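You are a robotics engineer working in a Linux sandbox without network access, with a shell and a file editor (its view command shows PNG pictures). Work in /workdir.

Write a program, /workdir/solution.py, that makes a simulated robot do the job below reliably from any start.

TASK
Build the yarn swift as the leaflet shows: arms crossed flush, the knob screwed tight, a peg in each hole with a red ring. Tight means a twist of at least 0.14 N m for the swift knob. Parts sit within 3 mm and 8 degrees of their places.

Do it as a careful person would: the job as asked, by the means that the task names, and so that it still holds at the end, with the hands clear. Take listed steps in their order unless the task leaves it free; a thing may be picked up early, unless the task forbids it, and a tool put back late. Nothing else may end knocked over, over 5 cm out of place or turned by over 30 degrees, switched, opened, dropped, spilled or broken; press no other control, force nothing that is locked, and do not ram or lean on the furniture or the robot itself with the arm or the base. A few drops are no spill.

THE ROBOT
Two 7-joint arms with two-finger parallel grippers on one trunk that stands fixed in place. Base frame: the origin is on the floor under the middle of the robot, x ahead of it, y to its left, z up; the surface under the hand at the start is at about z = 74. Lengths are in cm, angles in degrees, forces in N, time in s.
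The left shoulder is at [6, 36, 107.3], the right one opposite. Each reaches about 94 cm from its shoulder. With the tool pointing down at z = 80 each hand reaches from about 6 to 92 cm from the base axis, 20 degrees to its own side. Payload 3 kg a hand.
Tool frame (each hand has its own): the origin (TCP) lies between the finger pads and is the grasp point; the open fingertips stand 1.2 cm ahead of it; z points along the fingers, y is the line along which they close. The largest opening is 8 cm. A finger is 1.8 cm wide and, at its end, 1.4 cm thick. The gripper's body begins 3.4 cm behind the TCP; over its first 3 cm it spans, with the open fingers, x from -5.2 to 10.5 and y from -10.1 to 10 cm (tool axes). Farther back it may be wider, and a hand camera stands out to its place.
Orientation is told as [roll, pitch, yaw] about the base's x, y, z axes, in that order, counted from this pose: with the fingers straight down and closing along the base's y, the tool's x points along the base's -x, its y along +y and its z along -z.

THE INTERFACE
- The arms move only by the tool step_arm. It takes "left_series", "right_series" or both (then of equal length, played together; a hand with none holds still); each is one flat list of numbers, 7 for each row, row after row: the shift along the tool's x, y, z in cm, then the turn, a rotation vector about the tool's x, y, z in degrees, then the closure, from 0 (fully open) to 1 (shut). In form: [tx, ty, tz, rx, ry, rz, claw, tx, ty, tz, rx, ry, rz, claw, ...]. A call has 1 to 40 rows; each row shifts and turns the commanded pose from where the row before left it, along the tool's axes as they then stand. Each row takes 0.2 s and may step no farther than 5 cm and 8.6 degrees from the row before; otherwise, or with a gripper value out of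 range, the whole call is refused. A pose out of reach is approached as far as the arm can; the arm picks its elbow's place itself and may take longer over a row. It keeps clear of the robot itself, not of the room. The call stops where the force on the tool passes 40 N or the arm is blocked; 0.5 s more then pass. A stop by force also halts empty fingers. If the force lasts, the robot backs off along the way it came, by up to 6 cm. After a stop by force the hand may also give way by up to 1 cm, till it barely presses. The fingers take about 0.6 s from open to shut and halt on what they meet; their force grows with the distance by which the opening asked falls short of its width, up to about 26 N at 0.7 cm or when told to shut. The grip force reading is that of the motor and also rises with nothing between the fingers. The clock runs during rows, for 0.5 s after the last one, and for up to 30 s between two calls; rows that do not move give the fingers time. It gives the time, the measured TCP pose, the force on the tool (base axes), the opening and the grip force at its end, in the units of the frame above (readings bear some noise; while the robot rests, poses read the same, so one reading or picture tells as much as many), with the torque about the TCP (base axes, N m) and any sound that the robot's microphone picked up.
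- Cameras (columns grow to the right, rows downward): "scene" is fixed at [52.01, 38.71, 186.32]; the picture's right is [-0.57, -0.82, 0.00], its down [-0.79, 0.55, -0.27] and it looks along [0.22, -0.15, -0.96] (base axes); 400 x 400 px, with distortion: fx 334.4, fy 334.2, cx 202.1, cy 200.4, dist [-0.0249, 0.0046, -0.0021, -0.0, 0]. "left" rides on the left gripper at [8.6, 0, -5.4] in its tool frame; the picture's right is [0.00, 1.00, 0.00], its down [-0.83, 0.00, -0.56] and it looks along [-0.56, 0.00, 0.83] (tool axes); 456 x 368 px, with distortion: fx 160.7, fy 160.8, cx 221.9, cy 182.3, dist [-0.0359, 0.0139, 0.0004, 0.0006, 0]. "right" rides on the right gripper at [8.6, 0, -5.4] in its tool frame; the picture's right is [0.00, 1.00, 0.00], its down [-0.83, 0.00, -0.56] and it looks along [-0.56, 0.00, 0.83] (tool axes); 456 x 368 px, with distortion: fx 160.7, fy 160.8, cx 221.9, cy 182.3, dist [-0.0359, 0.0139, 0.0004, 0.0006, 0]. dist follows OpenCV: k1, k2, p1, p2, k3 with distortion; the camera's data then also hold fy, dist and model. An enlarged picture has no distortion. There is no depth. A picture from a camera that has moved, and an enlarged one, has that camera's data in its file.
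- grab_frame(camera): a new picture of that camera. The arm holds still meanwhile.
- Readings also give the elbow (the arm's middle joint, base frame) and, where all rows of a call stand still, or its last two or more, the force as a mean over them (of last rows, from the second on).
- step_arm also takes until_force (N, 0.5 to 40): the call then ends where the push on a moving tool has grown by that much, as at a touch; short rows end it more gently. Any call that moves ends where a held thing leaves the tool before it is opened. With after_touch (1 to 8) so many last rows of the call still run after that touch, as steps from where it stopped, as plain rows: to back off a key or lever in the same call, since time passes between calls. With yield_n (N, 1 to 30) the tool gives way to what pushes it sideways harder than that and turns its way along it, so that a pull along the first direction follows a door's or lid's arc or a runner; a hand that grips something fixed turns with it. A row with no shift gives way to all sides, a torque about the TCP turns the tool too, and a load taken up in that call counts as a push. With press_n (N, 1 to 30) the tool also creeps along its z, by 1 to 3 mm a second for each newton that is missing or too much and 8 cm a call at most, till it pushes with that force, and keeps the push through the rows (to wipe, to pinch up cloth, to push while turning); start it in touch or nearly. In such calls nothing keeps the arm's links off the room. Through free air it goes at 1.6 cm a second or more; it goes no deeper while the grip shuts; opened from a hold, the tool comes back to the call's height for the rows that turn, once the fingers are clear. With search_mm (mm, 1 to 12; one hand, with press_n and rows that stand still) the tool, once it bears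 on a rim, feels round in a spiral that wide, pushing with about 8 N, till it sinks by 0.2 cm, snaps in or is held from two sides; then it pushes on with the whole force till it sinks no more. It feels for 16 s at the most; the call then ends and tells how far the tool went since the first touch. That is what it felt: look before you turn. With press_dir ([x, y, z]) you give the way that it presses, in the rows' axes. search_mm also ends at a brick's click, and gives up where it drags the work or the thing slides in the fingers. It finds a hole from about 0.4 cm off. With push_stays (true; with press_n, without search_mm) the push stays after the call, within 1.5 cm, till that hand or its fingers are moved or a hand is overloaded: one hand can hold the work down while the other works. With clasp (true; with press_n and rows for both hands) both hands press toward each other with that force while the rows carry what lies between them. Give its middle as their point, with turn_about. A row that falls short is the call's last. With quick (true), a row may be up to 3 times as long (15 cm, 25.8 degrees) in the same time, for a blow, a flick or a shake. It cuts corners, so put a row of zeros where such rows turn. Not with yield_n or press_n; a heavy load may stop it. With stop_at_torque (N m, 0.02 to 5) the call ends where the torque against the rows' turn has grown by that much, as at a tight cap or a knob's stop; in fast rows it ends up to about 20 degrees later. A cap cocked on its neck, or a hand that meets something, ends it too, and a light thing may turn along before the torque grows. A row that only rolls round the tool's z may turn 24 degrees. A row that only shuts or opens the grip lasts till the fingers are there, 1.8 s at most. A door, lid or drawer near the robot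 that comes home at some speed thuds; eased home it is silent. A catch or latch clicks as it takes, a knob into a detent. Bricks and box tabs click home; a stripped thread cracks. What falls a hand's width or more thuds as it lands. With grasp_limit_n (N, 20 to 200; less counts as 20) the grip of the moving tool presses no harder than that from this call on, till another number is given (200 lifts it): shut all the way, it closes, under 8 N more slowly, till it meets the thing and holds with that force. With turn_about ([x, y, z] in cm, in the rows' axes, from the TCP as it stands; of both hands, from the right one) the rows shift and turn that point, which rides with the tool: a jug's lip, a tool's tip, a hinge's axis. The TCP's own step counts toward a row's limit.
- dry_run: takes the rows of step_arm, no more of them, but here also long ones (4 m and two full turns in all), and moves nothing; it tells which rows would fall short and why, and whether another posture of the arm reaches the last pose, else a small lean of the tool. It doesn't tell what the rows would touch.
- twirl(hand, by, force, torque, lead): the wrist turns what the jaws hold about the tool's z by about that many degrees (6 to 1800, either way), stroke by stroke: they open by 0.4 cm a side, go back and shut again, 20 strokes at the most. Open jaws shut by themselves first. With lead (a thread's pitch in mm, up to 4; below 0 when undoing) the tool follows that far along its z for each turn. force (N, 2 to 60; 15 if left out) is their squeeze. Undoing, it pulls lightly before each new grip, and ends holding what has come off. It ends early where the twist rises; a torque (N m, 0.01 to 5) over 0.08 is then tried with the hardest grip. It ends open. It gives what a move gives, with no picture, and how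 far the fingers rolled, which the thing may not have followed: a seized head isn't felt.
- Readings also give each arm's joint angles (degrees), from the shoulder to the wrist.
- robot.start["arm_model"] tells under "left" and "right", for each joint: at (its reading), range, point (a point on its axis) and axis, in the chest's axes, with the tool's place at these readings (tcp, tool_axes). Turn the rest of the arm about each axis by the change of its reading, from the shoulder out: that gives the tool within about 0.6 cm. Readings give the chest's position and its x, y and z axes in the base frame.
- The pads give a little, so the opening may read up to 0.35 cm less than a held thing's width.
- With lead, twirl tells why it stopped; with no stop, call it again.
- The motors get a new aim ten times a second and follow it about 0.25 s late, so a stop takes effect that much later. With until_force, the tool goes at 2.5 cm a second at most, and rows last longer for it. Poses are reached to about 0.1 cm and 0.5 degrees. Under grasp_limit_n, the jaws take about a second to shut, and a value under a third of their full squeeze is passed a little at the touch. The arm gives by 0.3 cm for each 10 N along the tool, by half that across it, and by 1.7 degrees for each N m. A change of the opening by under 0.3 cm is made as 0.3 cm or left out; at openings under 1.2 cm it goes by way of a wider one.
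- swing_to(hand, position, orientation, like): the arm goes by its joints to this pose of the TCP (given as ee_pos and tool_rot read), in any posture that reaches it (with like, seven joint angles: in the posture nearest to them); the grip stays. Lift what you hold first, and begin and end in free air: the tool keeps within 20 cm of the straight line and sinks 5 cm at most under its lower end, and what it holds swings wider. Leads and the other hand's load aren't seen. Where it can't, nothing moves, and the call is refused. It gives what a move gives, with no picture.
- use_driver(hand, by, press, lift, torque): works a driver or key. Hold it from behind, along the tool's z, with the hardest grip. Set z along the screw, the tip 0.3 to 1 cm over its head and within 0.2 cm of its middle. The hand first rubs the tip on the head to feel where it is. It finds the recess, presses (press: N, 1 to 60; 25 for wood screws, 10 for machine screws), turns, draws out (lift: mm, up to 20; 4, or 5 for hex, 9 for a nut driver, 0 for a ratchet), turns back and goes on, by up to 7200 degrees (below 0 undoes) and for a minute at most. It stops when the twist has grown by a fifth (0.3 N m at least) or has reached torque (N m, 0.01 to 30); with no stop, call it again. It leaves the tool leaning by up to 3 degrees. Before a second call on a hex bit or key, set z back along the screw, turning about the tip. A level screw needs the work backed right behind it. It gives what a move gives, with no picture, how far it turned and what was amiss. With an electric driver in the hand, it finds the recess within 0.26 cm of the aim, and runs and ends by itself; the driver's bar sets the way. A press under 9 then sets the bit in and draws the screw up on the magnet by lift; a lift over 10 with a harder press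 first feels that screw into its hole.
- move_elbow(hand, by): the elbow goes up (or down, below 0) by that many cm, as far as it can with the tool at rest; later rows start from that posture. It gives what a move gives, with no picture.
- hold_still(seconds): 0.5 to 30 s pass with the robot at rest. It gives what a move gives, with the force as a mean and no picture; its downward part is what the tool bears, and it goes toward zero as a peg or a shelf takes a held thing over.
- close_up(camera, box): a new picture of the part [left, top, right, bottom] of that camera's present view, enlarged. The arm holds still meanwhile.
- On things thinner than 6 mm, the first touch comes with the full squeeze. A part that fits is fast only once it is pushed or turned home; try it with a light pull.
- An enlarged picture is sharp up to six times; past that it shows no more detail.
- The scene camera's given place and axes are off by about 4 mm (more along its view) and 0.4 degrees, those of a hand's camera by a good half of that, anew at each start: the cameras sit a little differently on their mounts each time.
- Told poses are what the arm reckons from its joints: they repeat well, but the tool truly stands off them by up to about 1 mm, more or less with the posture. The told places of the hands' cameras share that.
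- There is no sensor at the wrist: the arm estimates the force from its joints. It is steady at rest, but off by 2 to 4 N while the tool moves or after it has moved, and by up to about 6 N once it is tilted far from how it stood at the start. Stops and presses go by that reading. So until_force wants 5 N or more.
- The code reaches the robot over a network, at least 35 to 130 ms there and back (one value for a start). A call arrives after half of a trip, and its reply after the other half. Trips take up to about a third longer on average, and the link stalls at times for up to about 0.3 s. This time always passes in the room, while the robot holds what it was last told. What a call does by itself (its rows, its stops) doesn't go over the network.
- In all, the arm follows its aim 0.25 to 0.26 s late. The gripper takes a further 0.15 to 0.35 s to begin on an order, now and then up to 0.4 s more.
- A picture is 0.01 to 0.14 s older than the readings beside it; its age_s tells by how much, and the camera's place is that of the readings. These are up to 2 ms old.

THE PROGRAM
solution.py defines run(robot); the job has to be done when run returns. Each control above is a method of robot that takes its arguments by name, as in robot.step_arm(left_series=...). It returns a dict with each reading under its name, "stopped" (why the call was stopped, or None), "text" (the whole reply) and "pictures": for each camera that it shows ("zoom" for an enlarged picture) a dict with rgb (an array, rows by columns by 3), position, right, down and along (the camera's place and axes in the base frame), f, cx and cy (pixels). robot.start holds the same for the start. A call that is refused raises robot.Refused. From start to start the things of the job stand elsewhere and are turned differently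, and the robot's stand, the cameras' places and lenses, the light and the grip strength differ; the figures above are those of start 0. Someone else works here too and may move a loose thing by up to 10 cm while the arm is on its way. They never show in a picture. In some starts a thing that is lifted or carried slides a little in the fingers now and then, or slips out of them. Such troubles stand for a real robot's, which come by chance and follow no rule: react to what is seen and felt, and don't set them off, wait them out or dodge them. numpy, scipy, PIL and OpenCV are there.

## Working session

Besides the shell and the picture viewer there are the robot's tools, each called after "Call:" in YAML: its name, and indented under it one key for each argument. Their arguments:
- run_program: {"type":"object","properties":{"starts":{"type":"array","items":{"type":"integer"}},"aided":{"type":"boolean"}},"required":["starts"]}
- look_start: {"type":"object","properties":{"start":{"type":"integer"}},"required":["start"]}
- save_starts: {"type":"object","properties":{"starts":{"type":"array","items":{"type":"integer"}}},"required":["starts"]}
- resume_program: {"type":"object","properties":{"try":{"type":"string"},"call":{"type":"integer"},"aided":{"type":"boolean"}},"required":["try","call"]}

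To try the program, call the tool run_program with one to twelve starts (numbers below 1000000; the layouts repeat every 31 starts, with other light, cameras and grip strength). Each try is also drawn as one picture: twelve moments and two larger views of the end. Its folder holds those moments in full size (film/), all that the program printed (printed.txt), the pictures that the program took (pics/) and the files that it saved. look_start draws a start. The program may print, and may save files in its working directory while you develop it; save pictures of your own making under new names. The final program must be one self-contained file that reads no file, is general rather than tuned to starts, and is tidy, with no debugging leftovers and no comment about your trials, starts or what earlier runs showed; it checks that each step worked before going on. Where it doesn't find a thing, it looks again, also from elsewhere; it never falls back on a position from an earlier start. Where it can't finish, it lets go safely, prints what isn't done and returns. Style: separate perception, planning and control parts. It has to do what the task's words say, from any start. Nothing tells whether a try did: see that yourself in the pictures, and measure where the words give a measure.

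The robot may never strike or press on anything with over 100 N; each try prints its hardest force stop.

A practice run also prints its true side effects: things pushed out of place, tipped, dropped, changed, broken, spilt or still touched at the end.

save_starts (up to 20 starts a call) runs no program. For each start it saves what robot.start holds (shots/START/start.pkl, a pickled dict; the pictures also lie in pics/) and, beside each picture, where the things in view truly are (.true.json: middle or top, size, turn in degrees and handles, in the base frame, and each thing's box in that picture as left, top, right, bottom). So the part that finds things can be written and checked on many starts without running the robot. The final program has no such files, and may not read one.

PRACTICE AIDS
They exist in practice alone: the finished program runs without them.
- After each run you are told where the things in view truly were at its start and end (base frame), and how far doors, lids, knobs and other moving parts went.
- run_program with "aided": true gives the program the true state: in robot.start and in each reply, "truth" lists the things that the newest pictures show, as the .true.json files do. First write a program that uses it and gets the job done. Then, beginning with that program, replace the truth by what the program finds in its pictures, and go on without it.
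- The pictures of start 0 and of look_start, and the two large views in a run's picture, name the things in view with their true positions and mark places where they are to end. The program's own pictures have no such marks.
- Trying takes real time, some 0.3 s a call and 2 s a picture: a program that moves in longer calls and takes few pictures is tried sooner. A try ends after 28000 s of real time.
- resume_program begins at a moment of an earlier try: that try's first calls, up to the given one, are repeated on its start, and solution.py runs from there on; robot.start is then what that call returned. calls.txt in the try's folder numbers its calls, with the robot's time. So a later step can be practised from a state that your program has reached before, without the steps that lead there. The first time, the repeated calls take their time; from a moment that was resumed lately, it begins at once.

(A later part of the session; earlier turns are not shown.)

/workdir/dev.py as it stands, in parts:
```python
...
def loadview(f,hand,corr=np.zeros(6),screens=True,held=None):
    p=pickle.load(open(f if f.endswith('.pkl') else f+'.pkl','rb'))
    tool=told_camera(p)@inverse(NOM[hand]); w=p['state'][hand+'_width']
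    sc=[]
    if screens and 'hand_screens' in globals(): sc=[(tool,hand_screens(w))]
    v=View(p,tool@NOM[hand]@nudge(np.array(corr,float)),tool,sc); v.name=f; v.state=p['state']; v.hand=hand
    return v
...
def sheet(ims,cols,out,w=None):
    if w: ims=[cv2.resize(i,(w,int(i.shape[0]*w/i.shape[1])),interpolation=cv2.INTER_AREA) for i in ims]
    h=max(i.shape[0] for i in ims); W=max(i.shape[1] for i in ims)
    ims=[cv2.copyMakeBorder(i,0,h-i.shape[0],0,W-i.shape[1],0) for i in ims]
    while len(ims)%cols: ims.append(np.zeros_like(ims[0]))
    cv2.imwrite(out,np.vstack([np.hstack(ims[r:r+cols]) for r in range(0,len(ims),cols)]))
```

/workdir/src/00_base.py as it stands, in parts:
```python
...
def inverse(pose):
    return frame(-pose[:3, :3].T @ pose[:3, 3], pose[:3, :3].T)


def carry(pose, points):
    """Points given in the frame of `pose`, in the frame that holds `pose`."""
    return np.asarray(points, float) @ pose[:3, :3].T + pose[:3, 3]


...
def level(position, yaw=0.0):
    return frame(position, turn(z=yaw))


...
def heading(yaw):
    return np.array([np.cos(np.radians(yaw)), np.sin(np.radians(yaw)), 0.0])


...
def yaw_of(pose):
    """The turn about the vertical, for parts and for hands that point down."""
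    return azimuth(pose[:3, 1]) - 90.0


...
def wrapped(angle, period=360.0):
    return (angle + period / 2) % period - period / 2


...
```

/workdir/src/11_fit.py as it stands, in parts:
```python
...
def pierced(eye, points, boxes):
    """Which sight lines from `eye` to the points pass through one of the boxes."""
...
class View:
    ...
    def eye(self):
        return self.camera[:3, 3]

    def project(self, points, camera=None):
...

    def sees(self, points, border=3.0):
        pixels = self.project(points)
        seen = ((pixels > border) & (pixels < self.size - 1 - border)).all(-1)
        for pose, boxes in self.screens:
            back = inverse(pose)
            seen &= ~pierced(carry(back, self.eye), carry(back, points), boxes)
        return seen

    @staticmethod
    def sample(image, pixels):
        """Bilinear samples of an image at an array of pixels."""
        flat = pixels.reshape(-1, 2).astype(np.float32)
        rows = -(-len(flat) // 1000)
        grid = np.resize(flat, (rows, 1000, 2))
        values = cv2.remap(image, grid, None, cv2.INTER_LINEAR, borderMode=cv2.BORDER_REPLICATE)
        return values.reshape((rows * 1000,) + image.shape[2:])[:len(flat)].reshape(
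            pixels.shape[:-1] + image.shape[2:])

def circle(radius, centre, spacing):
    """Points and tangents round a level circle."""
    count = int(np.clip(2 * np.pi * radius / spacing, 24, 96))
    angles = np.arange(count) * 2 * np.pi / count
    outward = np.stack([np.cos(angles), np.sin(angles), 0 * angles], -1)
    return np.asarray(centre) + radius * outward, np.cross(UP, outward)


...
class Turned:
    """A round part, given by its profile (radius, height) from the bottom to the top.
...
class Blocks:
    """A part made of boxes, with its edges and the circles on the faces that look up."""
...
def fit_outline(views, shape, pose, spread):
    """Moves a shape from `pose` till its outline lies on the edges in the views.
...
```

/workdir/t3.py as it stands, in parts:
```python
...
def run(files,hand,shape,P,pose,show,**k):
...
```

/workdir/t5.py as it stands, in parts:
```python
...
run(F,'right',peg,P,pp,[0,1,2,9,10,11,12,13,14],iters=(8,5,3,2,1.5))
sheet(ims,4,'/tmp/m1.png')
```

```bash
cd /workdir && cat > src/12_parts.py <<'EOF'


# =============================================================================
# Perception: the parts of the kit, each with its origin in the middle of its underside
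# =============================================================================

TABLE = 74.0
HUB_TOP, SPINDLE_TOP = 4.0, 8.4
ARM_LENGTH, ARM_WIDTH, ARM_HEIGHT = 35.0, 3.4, 2.0
HOLE_RADII = (8.5, 12.0, 15.5)
PEG_LENGTH, TENON = 10.8, 1.5
RACK_HEIGHT = 2.0
ARMS = ("lower arm", "upper arm")
SEAT = {"ring": 4.0, "lower arm": 5.0, "upper arm": 5.0, "knob": 7.2}

Part = namedtuple("Part", "shape boxes balls")


def box(half_x, half_y, bottom, top):
    return [(-half_x, -half_y, bottom), (half_x, half_y, top)]


def balls(xs, ys, zs, radius):
    return np.array([(x, y, z, radius) for x in xs for y in ys for z in zs])


def ball_ring(ring_radius, z, radius):
    points, _ = circle(ring_radius, (0, 0, z), radius)
    return np.c_[points, np.full(len(points), radius)]


def swift_arm(notch_up):
    end, side, notch, top = ARM_LENGTH / 2, ARM_WIDTH / 2, 1.75, ARM_HEIGHT
    cut, whole = (top, 0.0) if notch_up else (0.0, top)
    boxes = [[(-end, -side, 0), (-notch, side, top)], [(notch, -side, 0), (end, side, top)],
             box(notch + 0.1, side, *sorted((whole, top / 2)))]
    flank = [(-end, whole), (end, whole), (end, cut), (notch, cut), (notch, top / 2),
             (-notch, top / 2), (-notch, cut), (-end, cut)]
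    edges = []
    for (x, z), (x2, z2) in zip(flank, flank[1:] + flank[:1]):
        edges += [((x, y, z), (x2, y, z2)) for y in (-side, side)] + [((x, -side, z), (x, side, z))]
    marks = [(0.445, (0, 0, top / 2 if notch_up else top))]
    for x, radius in itertools.product(HOLE_RADII, (1.04, 0.642, 0.525)):
        marks += [(radius, (way * x, 0, top + 0.02)) for way in (-1, 1)]
    return Part(Blocks(boxes, edges, marks), np.array(boxes),
                balls(np.linspace(-16.6, 16.6, 29), (-0.75, 0.75), (1.0,), 1.15))


PARTS = {
    "foot": Part(
        Turned([(0, 0), (7.78, 0), (7.95, 0.28), (7.95, 1.61), (7.36, 2.0), (3.4, 2.0), (2.2, 3.0),
                (2.2, HUB_TOP), (0.392, HUB_TOP), (0.392, 7.27), (0.4, 7.28), (0.4, 8.26),
                (0.298, 8.42), (0, 8.42)], creases=(7, 8, 9, 12), spacing=0.2),
        np.array([box(7.4, 3.1, 0, 2), box(3.1, 7.4, 0, 2), box(5.7, 5.7, 0, 2),
                  box(2.0, 2.0, 2, HUB_TOP), box(0.4, 0.4, HUB_TOP, SPINDLE_TOP)]),
        np.vstack([ball_ring(r, 1.0, 1.1) for r in (7.0, 5.3, 3.6)] + [ball_ring(1.3, 3.0, 1.1),
                  balls((0,), (0,), np.arange(4.4, 8.1, 0.6), 0.45)])),
    "ring": Part(
        Turned([(0, 0), (1.5, 0), (1.5, 1.0), (0, 1.0)], creases=(2,), marks=[(0.427, 1.0)], spacing=0.1),
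        np.array([box(1.55, 0.9, 0, 1), box(0.9, 1.55, 0, 1), box(1.3, 1.3, 0, 1)]),
        ball_ring(1.0, 0.5, 0.65)),
    "lower arm": swift_arm(notch_up=True),
    "upper arm": swift_arm(notch_up=False),
    "knob": Part(
        Turned([(0, 0), (1.094, 0), (1.094, 0.62), (1.682, 1.12), (1.682, 2.07), (1.5, 2.31), (0, 2.6)],
               spacing=0.1),
        np.array([box(1.75, 1.0, 1.0, 2.5), box(1.0, 1.75, 1.0, 2.5), box(1.45, 1.45, 1.0, 2.5),
                  box(1.1, 1.1, 0, 1.0)]),
        np.vstack([ball_ring(0.7, 1.55, 1.1), balls((0,), (0,), (0.7,), 1.2)])),
    "peg": Part(
        Turned([(0, 0), (0.35, 0), (0.498, 0.22), (0.498, TENON), (0.795, TENON), (0.795, 2.2),
                (0.648, 3.0), (0.648, 9.2), (0.89, 10.0), (0.6, PEG_LENGTH), (0, PEG_LENGTH)], spacing=0.12),
        np.array([box(0.55, 0.55, 0, TENON), box(0.85, 0.85, TENON, PEG_LENGTH)]),
        balls((0,), (0,), np.linspace(0.7, 9.95, 13), 0.9)),
    "rack": Part(None, np.array([box(10.0, 2.0, 0, RACK_HEIGHT)]),
                 balls(np.linspace(-9, 9, 16), (-1.0, 0.0, 1.0), (1.0,), 1.15)),
}


def part_of(name):
    """The model of a part; the pegs are named 'peg 1' to 'peg 4' and share one."""
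    return PARTS["peg" if name.startswith("peg") else name]


def placed_balls(name, pose):
    own = part_of(name).balls
    return np.c_[carry(pose, own[:, :3]), own[:, 3]]


def hand_screens(opening):
    """The boxes of the fingers and of the gripper's body that hide things from its camera."""
    half = opening / 2
    boxes = [[(-3.0, -10.5, -9.0), (2.6, 10.5, -3.4)]]
    for near, far, wide, back, front in ((-0.1, 1.55, 1.0, -1.0, 1.3), (0.2, 2.2, 1.15, -2.0, -0.6),
                                         (0.0, 3.0, 1.25, -3.4, -1.8)):
        boxes.append([(-wide, half + near, back), (wide, half + far, front)])
        boxes.append([(-wide, -half - far, back), (wide, -half - near, front)])
    return np.array(boxes)
EOF
cat > t6.py <<'EOF'
from dev import *
import re
def sets():
    out={}
    for d in glob.glob('runs/01[234]_start*'): out[int(d.split('start')[1])%31]=d
    return [out[k] for k in sorted(out)]
def survey_views(d): return [loadview(d+'/s%d'%i,'left' if i<2 else 'right') for i in range(4)]
def truth(d):
    T={}
    for t in pickle.load(open(d+'/truth.pkl','rb')):
        n={'swift foot':'foot','bearing ring':'ring','lower swift arm':'lower arm','upper swift arm':'upper arm','swift knob':'knob','skein peg':'peg'}.get(t['name'],t['name'])
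        T.setdefault(n,[]).append(t)
    return T
if __name__=='__main__':
  rows={}
  for d in sets():
    T=truth(d)
    for v in survey_views(d):
        L=np.log(cv2.GaussianBlur(v.rgb,(0,0),0.7)+6); ch=np.dstack([L[...,0]-L[...,1],L[...,2]-L[...,1],L[...,1]])
        G=np.stack(np.meshgrid(np.arange(60,88),v.eye[1]+np.arange(-25,25),[74.]),-1).reshape(-1,3)
        tb=np.median(v.sample(ch,v.project(G)),0); rows.setdefault('table',[]).append(tb)
        def add(n,P):
            P=np.array(P,float)[None]
            if v.sees(P)[0] and abs(P[0,1]-v.eye[1])<25: rows.setdefault(n,[]).append(v.sample(ch,v.project(P))[0]-tb)
        c=T['foot'][0]['centre']; add('foot',[c[0]-5,c[1],76])
        c=T['ring'][0]['centre']; add('ring',[c[0],c[1]+.95,75])
        c=T['knob'][0]['centre']; add('knob',[c[0],c[1],76.2])
        for n in ARMS:
            t=T[n][0]; c=np.array(t['centre'])+UP
            add(n,c+4.5*heading(t['yaw']))
            for r,k in zip(HOLE_RADII,'brg'):
                for s in (-1,1):
                    P=c+s*r*heading(t['yaw'])+.85*heading(t['yaw']+90)
                    if P[0]<72: add('mark '+k,P)
        for t in T['peg']: c=t['centre']; add('peg',[c[0],c[1],81])
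        for t in T.get('leaflet',[]): c=t['centre']; add('leaf',[c[0]-8.5,c[1]+3,76])
  for n,r in rows.items(): r=np.array(r); print(n,len(r),*[np.percentile(r[:,i],[0,5,50,95,100]).round(2) for i in range(3)])
EOF
python t6.py
```

```text
table 124 [-0.26 -0.23 -0.16 -0.11 -0.09] [-0.23 -0.21 -0.15 -0.08 -0.04] [4.39 4.53 4.77 4.97 5.12]
lower arm 54 [0.18 0.25 0.32 0.37 0.39] [-0.24 -0.22 -0.18 -0.11 -0.08] [0.41 0.44 0.48 0.53 0.54]
mark b 58 [0.16 0.21 0.28 0.45 0.49] [-0.03  0.01  0.21  0.37  0.44] [-0.63 -0.19  0.05  0.39  0.51]
mark r 79 [0.35 0.4  0.63 0.83 0.92] [-0.24 -0.21 -0.13 -0.07 -0.03] [-0.75 -0.28 -0.02  0.38  0.47]
mark g 93 [-0.01  0.07  0.19  0.4   0.43] [-0.38 -0.33 -0.25 -0.17 -0.12] [-0.32 -0.05  0.19  0.46  0.53]
upper arm 45 [0.42 0.47 0.58 0.63 0.63] [-0.36 -0.34 -0.29 -0.14 -0.1 ] [0.02 0.03 0.09 0.19 0.2 ]
foot 54 [0.39 0.4  0.45 0.5  0.52] [-0.21 -0.16 -0.1  -0.05 -0.03] [-0.29 -0.26 -0.12  0.01  0.06]
knob 52 [0.35 0.38 0.46 0.51 0.53] [-0.19 -0.17 -0.12 -0.07 -0.03] [-0.27 -0.24 -0.12 -0.01  0.56]
ring 55 [0.13 0.17 0.32 0.41 0.42] [-0.65 -0.65 -0.47 -0.07 -0.03] [-0.1   0.04  0.26  0.65  0.77]
peg 223 [0.23 0.33 0.39 0.43 0.44] [-0.37 -0.35 -0.28 -0.21 -0.13] [-0.17 -0.14 -0.02  0.1   0.14]
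leaf 2 [0.15 0.15 0.16 0.17 0.17] [0.11 0.11 0.11 0.11 0.11] [0.44 0.44 0.46 0.47 0.47]
```

```bash
cd /workdir && cat > src/13_survey.py <<'EOF'


# =============================================================================
# Perception: finding things on the table
# =============================================================================

CELL = 0.5
GRID = np.stack(np.meshgrid(np.arange(40, 112, CELL), np.arange(-70, 100, CELL), indexing="ij"), -1)


def ramp(values, low, high):
    return np.clip((values - low) / (high - low), 0.0, 1.0)


def kernel(inside, size):
    """A filter that averages over the cells for which inside(x, y) holds."""
    x, y = np.meshgrid(*[np.arange(-size, size + CELL / 2, CELL)] * 2, indexing="ij")
    return inside(x, y).astype(np.float32)


def ring_kernel(inner, outer):
    return kernel(lambda x, y: (np.hypot(x, y) >= inner) & (np.hypot(x, y) <= outer), np.ceil(outer))


def bar_kernels(length, width, yaw):
    """Filters for a bar that lies at this yaw, and for the margin round it."""
    along = heading(yaw)

    def within(x, y, margin):
        return ((np.abs(x * along[0] + y * along[1]) <= length / 2 + margin)
                & (np.abs(y * along[0] - x * along[1]) <= width / 2 + margin))

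    size = np.ceil(length / 2 + 3.5)
    return (kernel(lambda x, y: within(x, y, -0.2), size),
            kernel(lambda x, y: within(x, y, 2.6) & ~within(x, y, 1.0), size))


class Survey:
    """Maps of the table from a few views, and the search for each kind of part in them.

    The table's top is green; wood and brass are warmer, and the leaflet is white.
    """

    def __init__(self, views):
        self.views = views
        self.tints = [self.tint(view) for view in views]
        self.solid = [ramp(t[..., 0], 0.06, 0.14) for t in self.tints]
        self.warm = [s * ramp(t[..., 0] - t[..., 1], 0.12, 0.25) for s, t in zip(self.solid, self.tints)]
        self.known = [np.zeros(s.shape, np.uint8) for s in self.solid]
        green = np.nan_to_num(1 - self.plan(self.solid, 0.0)).max(0) > 0.7
        green &= np.nanmin(np.nan_to_num(np.abs(self.plan([t[..., 1] for t in self.tints], 0.0)), nan=1), 0) < 0.1
        green = cv2.morphologyEx(green.astype(np.uint8), cv2.MORPH_OPEN, np.ones((5, 5), np.uint8))
        contours, _ = cv2.findContours(green, cv2.RETR_EXTERNAL, cv2.CHAIN_APPROX_SIMPLE)
        self.top = np.zeros_like(green)
        if contours:
            cv2.fillConvexPoly(self.top, cv2.convexHull(max(contours, key=cv2.contourArea)), 1)

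    @staticmethod
    def tint(view):
        """Redness, blueness and brightness against the table; NaN where the hand is in the way."""
        logs = np.log(cv2.GaussianBlur(view.rgb, (0, 0), 0.7) + 6)
        tint = np.dstack([logs[..., 0] - logs[..., 1], logs[..., 2] - logs[..., 1], logs[..., 1]])
        columns, rows = np.meshgrid(np.arange(0, view.size[0], 4), np.arange(0, view.size[1], 4))
        rays = np.dstack([(np.dstack([columns, rows]) - view.centre) / view.focal, np.ones(rows.shape)])
        clear = view.unscreened(carry(view.camera, 20 * rays)).astype(np.uint8)
        clear = cv2.resize(cv2.erode(clear, np.ones((3, 3), np.uint8)), tuple(int(s) for s in view.size))
        clear[[0, -1]] = clear[:, [0, -1]] = 0
        greenish = (clear > 0) & (tint[..., 0] < -0.05) & (tint[..., 1] < 0.03) & (tint[..., 2] > 3.6)
        if greenish.any():
            tint -= np.median(tint[greenish], 0)
        tint[clear == 0] = np.nan
        return tint

    def read(self, images, points):
        return np.array([view.sample(image, view.project(points)) for view, image in zip(self.views, images)])

    def plan(self, images, height):
        """Each view's image as it falls on the level plane at this height over the table."""
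        return self.read(images, np.dstack([GRID, np.full(GRID.shape[:2], TABLE + height)]))

    def explain(self, spheres):
        """Takes things that are already known out of the search."""
        for view, known in zip(self.views, self.known):
            depths = carry(inverse(view.camera), spheres[:, :3])[:, 2]
            for pixel, radius, depth in zip(view.project(spheres[:, :3]), spheres[:, 3], depths):
                if depth > 3:
                    size = view.focal[0] * (radius + 0.35) / depth + 1
                    cv2.circle(known, (int(round(pixel[0])), int(round(pixel[1]))), int(round(size)), 1, -1)

    def open_images(self, images):
        return [np.where(known > 0, np.nan, image).astype(np.float32)
                for image, known in zip(images, self.known)]

    def evidence(self, images, height):
        """The weighted sum of the views at a height, and the sum of the weights."""
        maps = self.plan(self.open_images(images), height)
        nearness = [np.minimum(1, 1600 / (((GRID - v.eye[:2]) ** 2).sum(-1) + (v.eye[2] - TABLE) ** 2)) ** 2
                    for v in self.views]
        weights = np.isfinite(maps) * np.array(nearness)
        return (np.nan_to_num(maps) * weights).sum(0).astype(np.float32), weights.sum(0).astype(np.float32)

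    def contrast(self, inner, outer, body, margin):
        """How much more of the body than of its margin is filled, at each place."""
        def share(evidence, window, doubt):
            total, weight = (cv2.filter2D(e, -1, window / window.sum()) for e in evidence)
            return total / (weight + doubt)
        return (share(inner, body, 0.04) - share(outer, margin, 0.01)) * self.top

    @staticmethod
    def peaks(score, least, apart, count):
        """The best places in a map, as (score, cell)."""
        score, found = score.copy(), []
        while len(found) < count and score.max() > least:
            cell = np.unravel_index(score.argmax(), score.shape)
            found.append((float(score[cell]), cell))
            score[np.linalg.norm(GRID - GRID[cell], axis=-1) < apart] = 0
        return found

    def refine(self, name, pose, spread):
        """Fits a part's outline in the two views that are nearest to it."""
        views = sorted((v for v in self.views if v.sees(pose[None, :3, 3] + UP)[0]),
                       key=lambda v: gap(v.eye, pose[:3, 3]))
        return fit_outline(views[:2], part_of(name).shape, pose, spread)

    def discs(self, radius, height, least, count):
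        score = self.contrast(self.evidence(self.warm, height), self.evidence(self.solid, height),
                              ring_kernel(0, 0.85 * radius), ring_kernel(radius + 1.0, radius + 2.2))
        return [(value, level((*GRID[cell], TABLE))) for value, cell in self.peaks(score, least, 2 * radius, count)]

    def bars(self, length, width, height, least, count):
        warm, solid = self.evidence(self.warm, height), self.evidence(self.solid, height)
        yaws = np.arange(0, 180, 4 if length > 20 else 10)
        scores = np.array([self.contrast(warm, solid, *bar_kernels(length, width, yaw)) for yaw in yaws])
        best, found = scores.max(0), []
        for _ in range(count):
            for value, cell in self.peaks(best, least, 1, 1):
                pose = level((*GRID[cell], TABLE), yaws[scores[(slice(None),) + cell].argmax()])
                found.append(pose)
                local = np.abs((GRID - GRID[cell]) @ pose[:2, :2])
                best[(local[..., 0] < length) & (local[..., 1] < width)] = 0
        return found

    def tint_at(self, points):
        values = self.read(self.open_images(self.tints), np.asarray(points, float)).reshape(-1, 3)
        values = values[np.isfinite(values[:, 0]) & (values[:, 0] > 0.1)]
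        return np.median(values, 0) if len(values) else np.zeros(3)

    def find_foot(self):
        for _, pose in self.discs(8.0, 1.5, 0.45, 1):
            return self.refine("foot", pose, (1.2, 1.2, 0, 0, 0, 0)).pose
        return None

    def find_arms(self, names):
        """The arms that lie on the table; the upper one is the redder and darker of the two."""
        found = []
        for pose in self.bars(ARM_LENGTH, ARM_WIDTH, 1.2, 0.5, len(names)):
            red, _, bright = self.tint_at(carry(pose, [(x, 0, ARM_HEIGHT) for x in (-6, -5, -4, 4, 5, 6)]))
            found.append((red - bright, pose))
        found.sort(key=lambda item: item[0])
        if len(found) < len(names):
            names = [ARMS[int(shade > 0.15)] for shade, _ in found]
        poses = {}
        for name, (_, pose) in zip(names, found):
            pose = self.refine(name, pose, (2.0, 0.8, 0, 0, 0, 3)).pose
            poses[name] = self.refine(name, pose, (0.6, 0.4, 0, 0, 0, 1)).pose
        return poses

    def find_standing_pegs(self, base, count):
        """Pegs that stand upright with their lower ends at this height over the table."""
        warm, columns = self.open_images(self.warm), []
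        for height in base + np.arange(3.5, 10.6, 1.0):
            maps = self.plan(warm, height)
            columns.append(np.where(np.isfinite(maps).sum(0) > 1, np.nan_to_num(maps, nan=1).min(0), 0))
        score = cv2.GaussianBlur(np.mean(columns, 0).astype(np.float32), (0, 0), 1.0) * self.top
        matches = [self.refine("peg", level((*GRID[cell], TABLE + base)), (1.2, 0.7, 0, 0, 0, 0))
                   for _, cell in self.peaks(score, 0.3, 3.0, count + 3)]
        poses = []
        for match in sorted(matches, key=lambda m: -m.support):
            if match.support > 0.5 and all(gap(match.pose[:3, 3], p[:3, 3]) > 2 for p in poses):
                poses.append(match.pose)
        return poses[:count]

    def find_small_parts(self, names):
        """The ring and the knob; the ring is the yellower and brighter of the two."""
        spots = [(value, pose) for value, pose in self.discs(1.6, 1.1, 0.35, len(names))]
        shades = []
        for _, pose in spots:
            red, blue, bright = self.tint_at(carry(pose, circle(0.9, UP, 1.0)[0]))
            shades.append(bright - blue - red)
        order = np.argsort(shades)[::-1]
        if len(spots) < len(names):
            names = ["ring" if shades[i] > -0.15 else "knob" for i in order]
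        return {name: self.refine(name, spots[i][1], (1.0, 0.8, 0, 0, 0, 0)).pose
                for name, i in zip(names, order)}

    def find_backdrop(self):
        """Balls that cover the leaflet, which stands at the back and leans away."""
        pale = [s - w for s, w in zip(self.solid, self.warm)]
        maps = self.plan(self.solid, 0.0)
        covered = (np.nan_to_num(maps, nan=1).min(0) > 0.5) & (np.nan_to_num(self.plan(pale, 0.0)).max(0) > 0.5)
        covered = cv2.morphologyEx(covered.astype(np.uint8), cv2.MORPH_CLOSE, np.ones((3, 3), np.uint8))
        covered = cv2.morphologyEx(covered & self.top, cv2.MORPH_OPEN, np.ones((3, 9), np.uint8))
        spheres = [np.zeros((0, 4))]
        for column in np.flatnonzero(covered.any(0))[::3]:
            x, y = GRID[covered[:, column].argmax(), column]
            rise = np.arange(0, 28, 1.8)
            spheres.append(np.c_[x + 1.2 + rise * 0.35, np.full(len(rise), y), TABLE + rise, np.full(len(rise), 1.4)])
        return np.vstack(spheres)
EOF
python - <<'EOF'
s=open('/workdir/src/11_fit.py').read()
old=s[s.index("    def sees(self"):s.index("    @staticmethod\n    def sample")]
new='''    def unscreened(self, points):
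        clear = np.ones(points.shape[:-1], bool)
        for pose, boxes in self.screens:
            back = inverse(pose)
            clear &= ~pierced(carry(back, self.eye), carry(back, points), boxes)
        return clear

    def sees(self, points):
        pixels = self.project(points)
        return ((pixels > 3) & (pixels < self.size - 4)).all(-1) & self.unscreened(points)

'''
open('/workdir/src/11_fit.py','w').write(s.replace(old,new))
EOF
cat > t7.py <<'EOF'
from t6 import *
import time
ims=[]
for k,d in enumerate(sets()):
    if len(sys.argv)>1 and str(k) not in sys.argv[1:]: continue
    t0=time.time(); T=truth(d); S=Survey(survey_views(d)); out=[]
    def err(n,p):
        if p is None: out.append(n+' MISSING'); return
        t=min(T[n],key=lambda t:gap(t['centre'],p[:3,3])); e=gap(t['centre'],p[:3,3])
        out.append('%s %.1f%s%s'%(n[:5],e,'/%.0f'%wrapped(yaw_of(p)-t['yaw'],180) if 'arm' in n else '','!!!' if e>1 else '')); S.explain(placed_balls(n,p))
    B=S.find_backdrop()
    err('foot',S.find_foot())
    A=S.find_arms(ARMS)
    for n in ARMS: err(n,A.get(n))
    P=S.find_standing_pegs(0.5,4)
    for p in P: err('peg',p)
    if len(P)<4: out.append('PEGS!!!')
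    c=np.mean([p[:3,3] for p in P],0); S.explain(placed_balls('rack',level((c[0],c[1],74),90)))
    Q=S.find_small_parts(('ring','knob'))
    for n in ('ring','knob'): err(n,Q.get(n))
    xs=GRID[S.top>0]
    lf=T.get('leaflet',[{}])[0]
    b0=B[B[:,2]==74]
    print(k,' '.join(out),'| top',xs.min(0),xs.max(0),'| leaf %.0f'%b0[:,0].min(),'%.1fs'%(time.time()-t0))
    im=np.nan_to_num(S.plan([v.rgb for v in S.views],0.))[1:3]; im=np.where(GRID[...,1:]>12,im[0],im[1]).astype(np.uint8)[:,:,::-1].copy()
    im[S.top==0]//=2
    for b in b0: cv2.circle(im,(int((b[1]+70)*2),int((b[0]-40)*2)),1,(0,0,255),-1)
    cv2.putText(im,str(k),(3,14),0,.5,(0,255,255),1); ims.append(im)
sheet(ims,5,'/tmp/m1.png')
EOF
python t7.py
```

```text
Traceback (most recent call last):
  File "/workdir/t7.py", line 13, in <module>
    A=S.find_arms(ARMS)
  File "/workdir/src/13_survey.py", line 157, in find_arms
    red, _, bright = self.tint_at(carry(pose, [(x, 0, ARM_HEIGHT) for x in (-6, -5, -4, 4, 5, 6)]))
                     ~~~~~~~~~~~~^^^^^^^^^^^^^^^^^^^^^^^^^^^^^^^^^^^^^^^^^^^^^^^^^^^^^^^^^^^^^^^^^^
  File "/workdir/src/13_survey.py", line 144, in tint_at
    values = self.read(self.open_images(self.tints), np.asarray(points, float)).reshape(-1, 3)
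                       ~~~~~~~~~~~~~~~~^^^^^^^^^^^^
  File "/workdir/src/13_survey.py", line 91, in open_images
    return [np.where(known > 0, np.nan, image).astype(np.float32)
            ~~~~~~~~^^^^^^^^^^^^^^^^^^^^^^^^^^
ValueError: operands could not be broadcast together with shapes (368,456) () (368,456,3) 
```

View /tmp/m1.png

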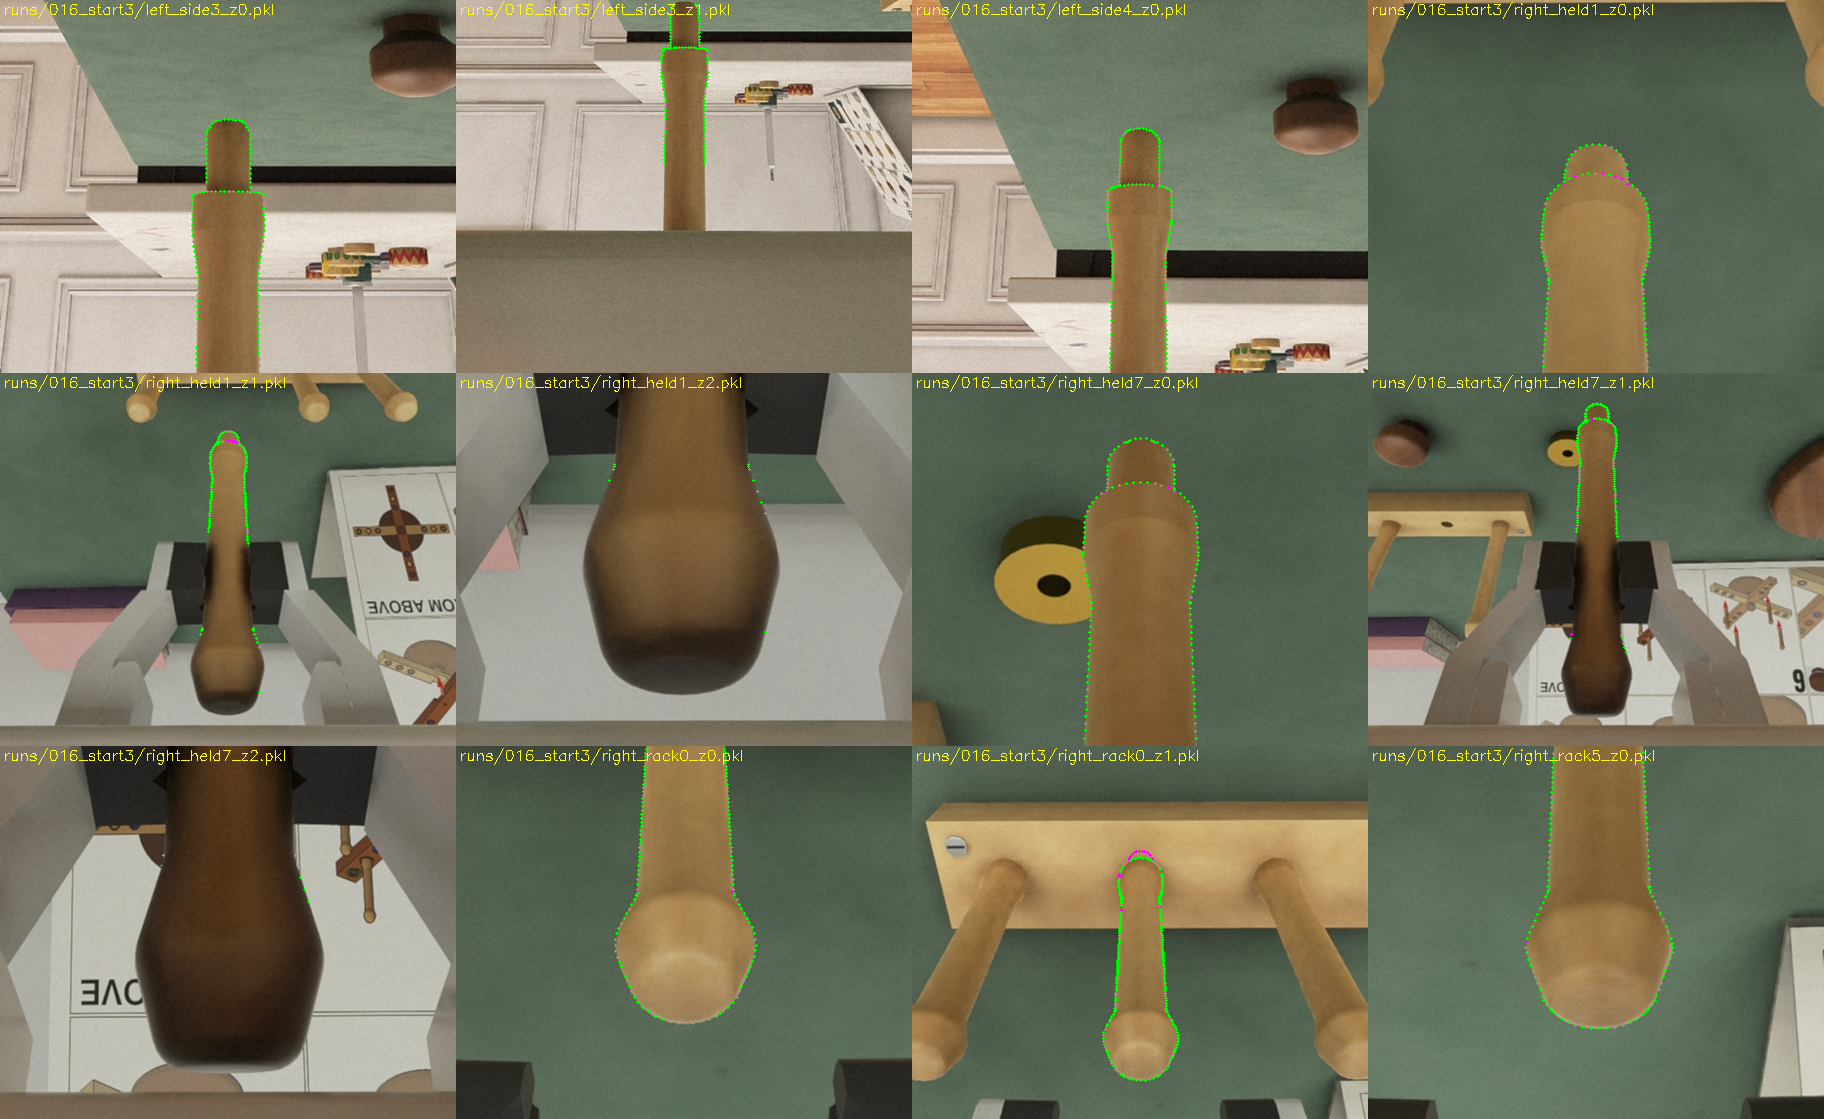

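```bash
cd /workdir && python - <<'EOF'
s=open('src/12_parts.py').read()
s=s.replace("(2.6, 10.5, -3.4)","(2.3, 10.5, -3.65)").replace("(0.2, 2.2, 1.15, -2.0, -0.6)","(0.5, 2.2, 1.15, -2.0, -0.6)").replace("(0.0, 3.0, 1.25, -3.4, -1.8)","(0.6, 3.0, 1.25, -3.7, -1.8)")
open('src/12_parts.py','w').write(s)
s=open('src/13_survey.py').read()
old=s[s.index("    def open_images"):s.index("    def evidence")]
s=s.replace(old,'''    def open_images(self, images):
        """The images with NaN wherever a known thing is seen."""
        copies = [image.astype(np.float32) for image in images]
        for image, known in zip(copies, self.known):
            image[known > 0] = np.nan
        return copies

''')
open('src/13_survey.py','w').write(s)
EOF
python t7.py
```

```text
0 foot 0.3 lower 0.2/0 upper 0.3/0 peg 0.1 peg 0.1 peg 0.1 peg 0.1 ring 0.2 knob 0.2 | top [ 57.  -49.5] [111.5  90. ] | leaf 99 2.2s
1 foot 0.2 lower 0.4/0 upper 0.5/-0 peg 0.4 peg 0.4 peg 0.3 peg 0.4 ring 0.5 knob 0.3 | top [ 52.5 -65.5] [111.5  74. ] | leaf 92 2.0s
2 foot 0.1 lower 0.1/0 upper 0.1/0 peg 0.2 peg 0.2 peg 0.2 peg 3.8!!! ring 0.2 knob 0.1 | top [ 52.  -64.5] [111.5  75. ] | leaf 87 1.9s
3 foot 0.1 lower 0.3/-1 upper 0.3/-0 peg 0.2 peg 0.2 peg 0.2 peg 0.2 ring 0.2 knob 0.2 | top [ 57. -55.] [111.5  84.5] | leaf 93 2.0s
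4 foot 0.1 lower 0.3/-0 upper 0.3/0 peg 0.3 peg 0.4 peg 4.1!!! peg 3.7!!! ring 0.3 knob 0.3 | top [ 52.5 -49.5] [111.5  89. ] | leaf 90 2.0s
5 foot 0.2 lower 0.2/0 upper 0.1/-0 peg 0.2 peg 0.1 peg 0.1 PEGS!!! ring 0.2 knob 0.2 | top [ 52.5 -64.5] [111.5  74.5] | leaf 94 2.0s
6 foot 0.4 lower 0.6/0 upper 0.6/-0 peg 0.2 peg 0.2 peg 0.2 peg 0.2 ring 0.2 knob 0.1 | top [ 57. -55.] [111.5  86.5] | leaf 96 2.0s
7 foot 0.2 lower 0.4/0 upper 0.3/0 peg 0.2 peg 0.2 peg 0.1 peg 0.1 ring 0.2 knob 0.1 | top [ 52. -65.] [111.5  74.5] | leaf 100 2.0s
8 foot 0.2 lower 0.3/-0 upper 0.3/-0 peg 0.3 peg 0.3 peg 0.3 peg 3.7!!! ring 0.3 knob 0.6 | top [ 52.5 -64.5] [111.5  74. ] | leaf 98 1.9s
9 foot 0.1 lower 0.1/-0 upper 0.0/0 peg 0.2 peg 0.3 peg 4.4!!! PEGS!!! ring 0.1 knob 0.3 | top [ 52.  -54.5] [111.5  84.5] | leaf 100 2.0s
10 foot 0.1 lower 0.3/-0 upper 0.3/0 peg 0.2 peg 0.2 peg 0.1 peg 34.1!!! ring 0.1 knob 0.4 | top [ 52.5 -64.5] [111.5  74.5] | leaf 95 2.0s
11 foot 0.2 lower 0.2/-0 upper 0.3/-0 peg 0.3 peg 0.3 PEGS!!! ring 0.2 knob 0.2 | top [ 52. -55.] [111.5  84. ] | leaf 98 2.0s
12 foot 0.6 lower 0.6/-1 upper 0.5/0 peg 0.6 peg 0.6 peg 0.5 PEGS!!! ring 7.6!!! knob 0.4 | top [ 57. -65.] [111.5  74.5] | leaf 79 2.0s
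13 foot 0.2 lower 0.5/-0 upper 0.4/0 peg 0.5 peg 0.6 peg 0.4 peg 3.5!!! ring 0.1 knob 0.6 | top [ 52.5 -54.5] [111.5  84. ] | leaf 103 2.0s
14 foot 0.2 lower 0.4/-0 upper 0.4/-0 peg 0.1 peg 0.1 peg 0.1 peg 0.2 ring 0.3 knob 0.1 | top [ 57. -60.] [111.5  79. ] | leaf 105 2.0s
15 foot 0.5 lower 0.6/0 upper 0.7/-0 peg 0.4 PEGS!!! ring 0.4 knob 0.6 | top [ 52. -45.] [111.5  94. ] | leaf 99 1.9s
16 foot 0.6 lower 0.5/-2 upper 0.4/0 peg 0.5 peg 0.5 peg 0.5 peg 4.3!!! ring 0.3 knob 0.7 | top [ 52.  -59.5] [111.5  79. ] | leaf 72 2.0s
17 foot 0.2 lower 0.4/-0 upper 0.4/-0 peg 0.1 peg 0.1 peg 0.1 peg 4.0!!! ring 0.3 knob 0.1 | top [ 52.  -59.5] [111.5  79. ] | leaf 95 2.0s
18 foot 0.4 lower 0.4/0 upper 0.6/0 peg 0.2 peg 0.2 peg 87.6!!! peg 3.7!!! ring 0.4 knob 0.4 | top [ 52.  -44.5] [111.5  94.5] | leaf 94 1.9s
19 foot 0.2 lower 0.2/-0 upper 0.4/-0 peg 0.3 peg 4.3!!! peg 4.4!!! peg 4.1!!! ring 0.2 knob 0.2 | top [ 52. -55.] [111.5  84. ] | leaf 99 2.0s
20 foot 0.0 lower 0.2/-0 upper 0.2/0 peg 0.0 peg 0.1 peg 0.0 PEGS!!! ring 0.1 knob 0.1 | top [ 52.  -65.5] [111.5  75. ] | leaf 97 2.0s
21 foot 0.1 lower 0.5/0 upper 0.5/0 peg 0.0 peg 0.0 peg 0.0 peg 4.2!!! ring 0.0 knob 0.1 | top [ 52.  -54.5] [111.5  84.5] | leaf 93 2.1s
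22 foot 0.2 lower 0.3/-0 upper 0.4/0 peg 0.2 peg 0.3 peg 4.4!!! peg 4.5!!! ring 0.2 knob 0.2 | top [ 52. -55.] [111.5  84.5] | leaf 98 2.0s
23 foot 0.2 lower 0.2/-1 upper 0.2/0 peg 0.2 peg 0.3 peg 0.2 peg 0.2 ring 0.3 knob 0.2 | top [ 57.  -54.5] [111.5  85.5] | leaf 105 2.0s
24 foot 0.0 lower 0.0/1 upper 0.3/-0 peg 0.2 peg 0.2 peg 0.2 peg 0.2 ring 0.2 knob 0.2 | top [ 57. -55.] [111.5  84.5] | leaf 105 2.0s
25 foot 0.2 lower 0.2/-1 upper 0.4/-0 peg 0.3 peg 0.3 peg 87.9!!! peg 3.9!!! ring 0.4 knob 0.3 | top [ 52. -45.] [111.5  94. ] | leaf 101 1.9s
26 foot 0.1 lower 0.4/-0 upper 0.4/-0 peg 0.2 peg 0.2 peg 4.2!!! peg 4.2!!! ring 6.5!!! knob 0.2 | top [ 52.5 -55. ] [111.5  84.5] | leaf 102 2.0s
27 foot 0.2 lower 0.1/1 upper 0.2/-0 peg 0.3 peg 0.4 peg 4.7!!! peg 4.3!!! ring 0.3 knob 0.1 | top [ 52.  -49.5] [111.5  89.5] | leaf 66 2.0s
28 foot 0.3 lower 0.7/-0 upper 0.9/-0 peg 0.3 peg 0.3 peg 0.3 peg 4.3!!! ring 0.6 knob 0.3 | top [ 52.5 -50. ] [111.5  88.5] | leaf 101 2.1s
29 foot 0.2 lower 0.2/-1 upper 0.2/-1 peg 0.3 peg 0.3 peg 3.5!!! peg 3.6!!! ring 0.2 knob 0.4 | top [ 52.5 -44.5] [111.5  94.5] | leaf 98 2.0s
30 foot 0.4 lower 0.6/-0 upper 0.5/-0 peg 0.4 peg 0.4 peg 3.3!!! peg 3.4!!! ring 0.4 knob 0.4 | top [ 52. -65.] [111.5  74.5] | leaf 96 2.0s
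```

View /tmp/m1.png

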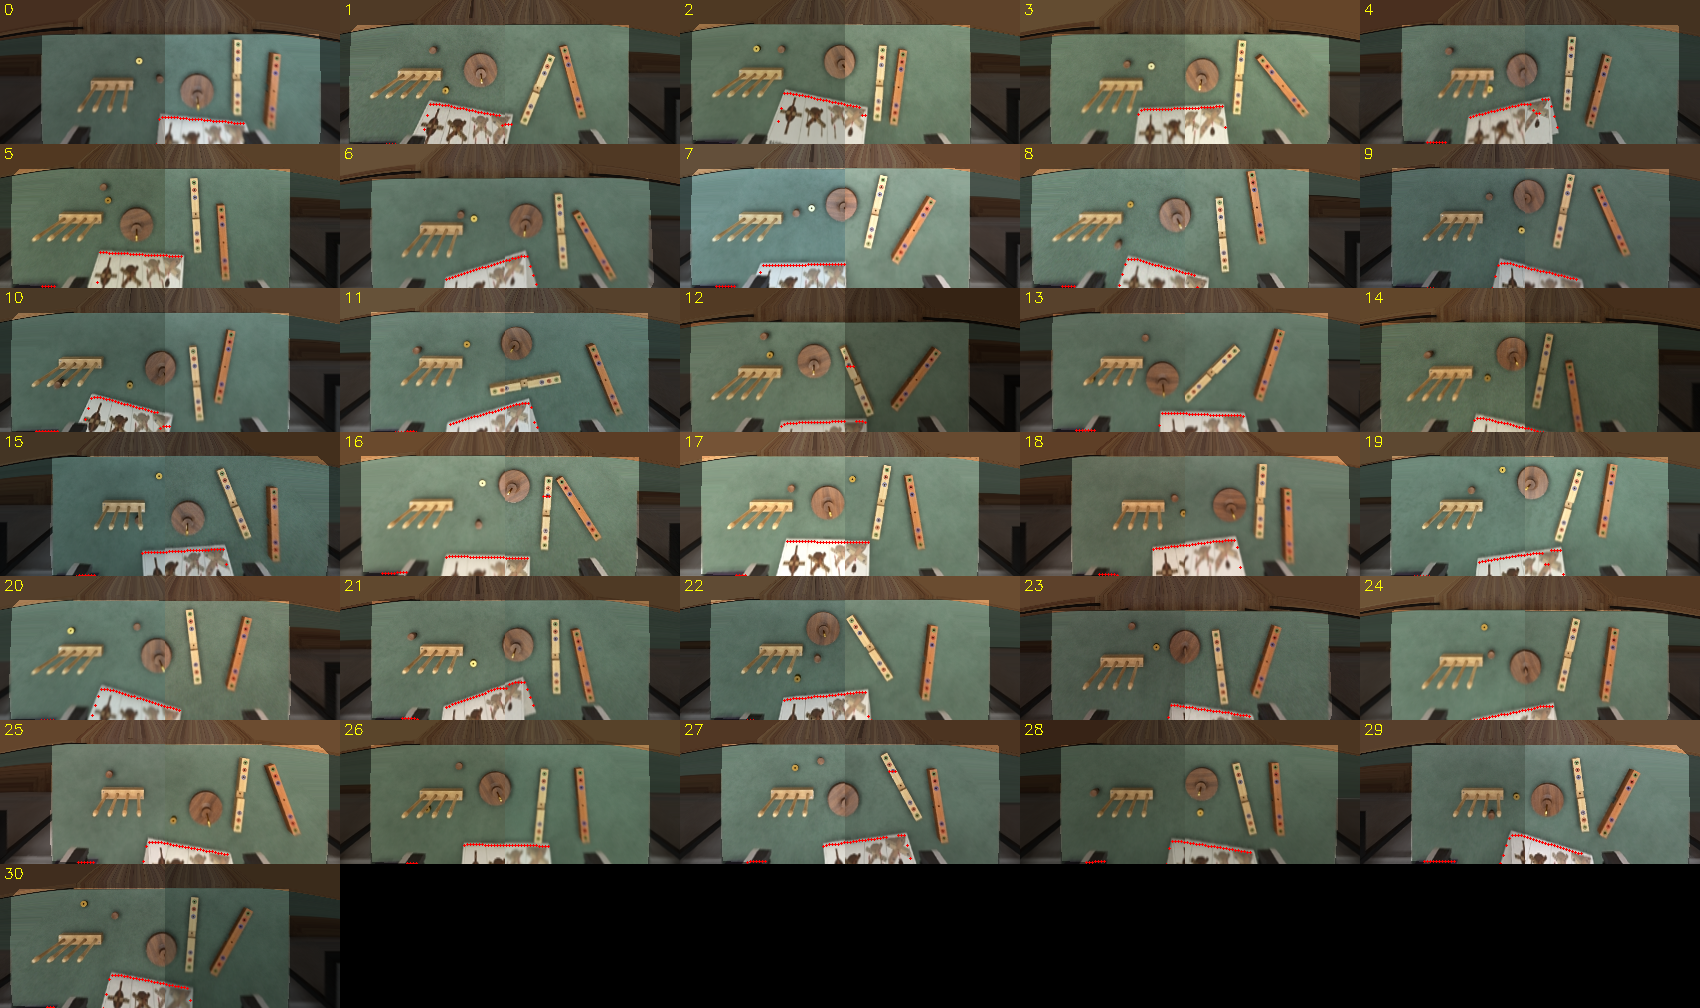

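```bash
cd /workdir && python - <<'EOF'
s=open('src/12_parts.py').read()
old=s[s.index('    "rack": Part('):s.index("}\n\n\ndef part_of")]
s=s.replace(old,'''    "rack": Part(block(10.0, 1.8, RACK_HEIGHT), np.array([box(10.0, 1.8, 0, RACK_HEIGHT)]),
                 balls(np.linspace(-9, 9, 16), (-0.85, 0.85), (1.0,), 1.15)),
''')
s=s.replace('''def swift_arm(''','''def block(half_x, half_y, top):
    corners = itertools.product((-half_x, half_x), (-half_y, half_y), (0, top))
    edges = [(a, b) for a, b in itertools.combinations(corners, 2) if np.count_nonzero(np.subtract(a, b)) == 1]
    return Blocks([box(half_x, half_y, 0, top)], edges, [])


def swift_arm(''')
s=s.replace("RACK_HEIGHT = 2.0\n","RACK_HEIGHT, RACK_HOLES = 2.0, (-7.5, -2.5, 2.5, 7.5)\n")
open('src/12_parts.py','w').write(s)
EOF
cat > t8.py <<'EOF'
exec(open('t3.py').read().split("g=lambda")[0])
F=sorted(glob.glob('runs/015_start3/right_peg*_z[12].pkl'))+sorted(glob.glob('runs/015_start3/right_peg*_full.pkl'))
run(F,'right',lambda p:block(p['L'],p['W'],p['H']),dict(L=10,W=1.8,H=2,x=81,y=-18.5),lambda p,v:level((p['x'],p['y'],74),90),[],iters=(20,12,8,5,3,2,1.5))
EOF
python t8.py
```

```text
{'L': 10.013, 'W': 2.214, 'H': 1.982, 'x': 81.069, 'y': -18.511}
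0.94 0.10 0.92 0.92 0.24 0.24 0.92 0.93 0.92 0.94 0.84 0.95 
```

```bash
cd /workdir && sed -i 's/W=1.8/W=2.2/' t8.py && python t8.py;  sed -i 's/W=2.2/W=2.5/' t8.py && python t8.py; sed -i 's/W=2.5/W=2.0/' t8.py && python t8.py
```

```text
{'L': 9.997, 'W': 2.21, 'H': 1.992, 'x': 80.991, 'y': -18.521}
0.94 0.91 0.92 0.92 0.92 0.85 0.92 0.93 0.92 0.94 0.70 0.95 
{'L': 9.99, 'W': 2.209, 'H': 1.992, 'x': 80.943, 'y': -18.527}
0.94 0.91 0.92 0.92 0.49 0.41 0.92 0.92 0.91 0.94 0.65 0.95 
{'L': 9.995, 'W': 2.21, 'H': 1.992, 'x': 80.99, 'y': -18.524}
0.94 0.91 0.92 0.92 0.92 0.85 0.92 0.93 0.92 0.94 0.70 0.95 
```

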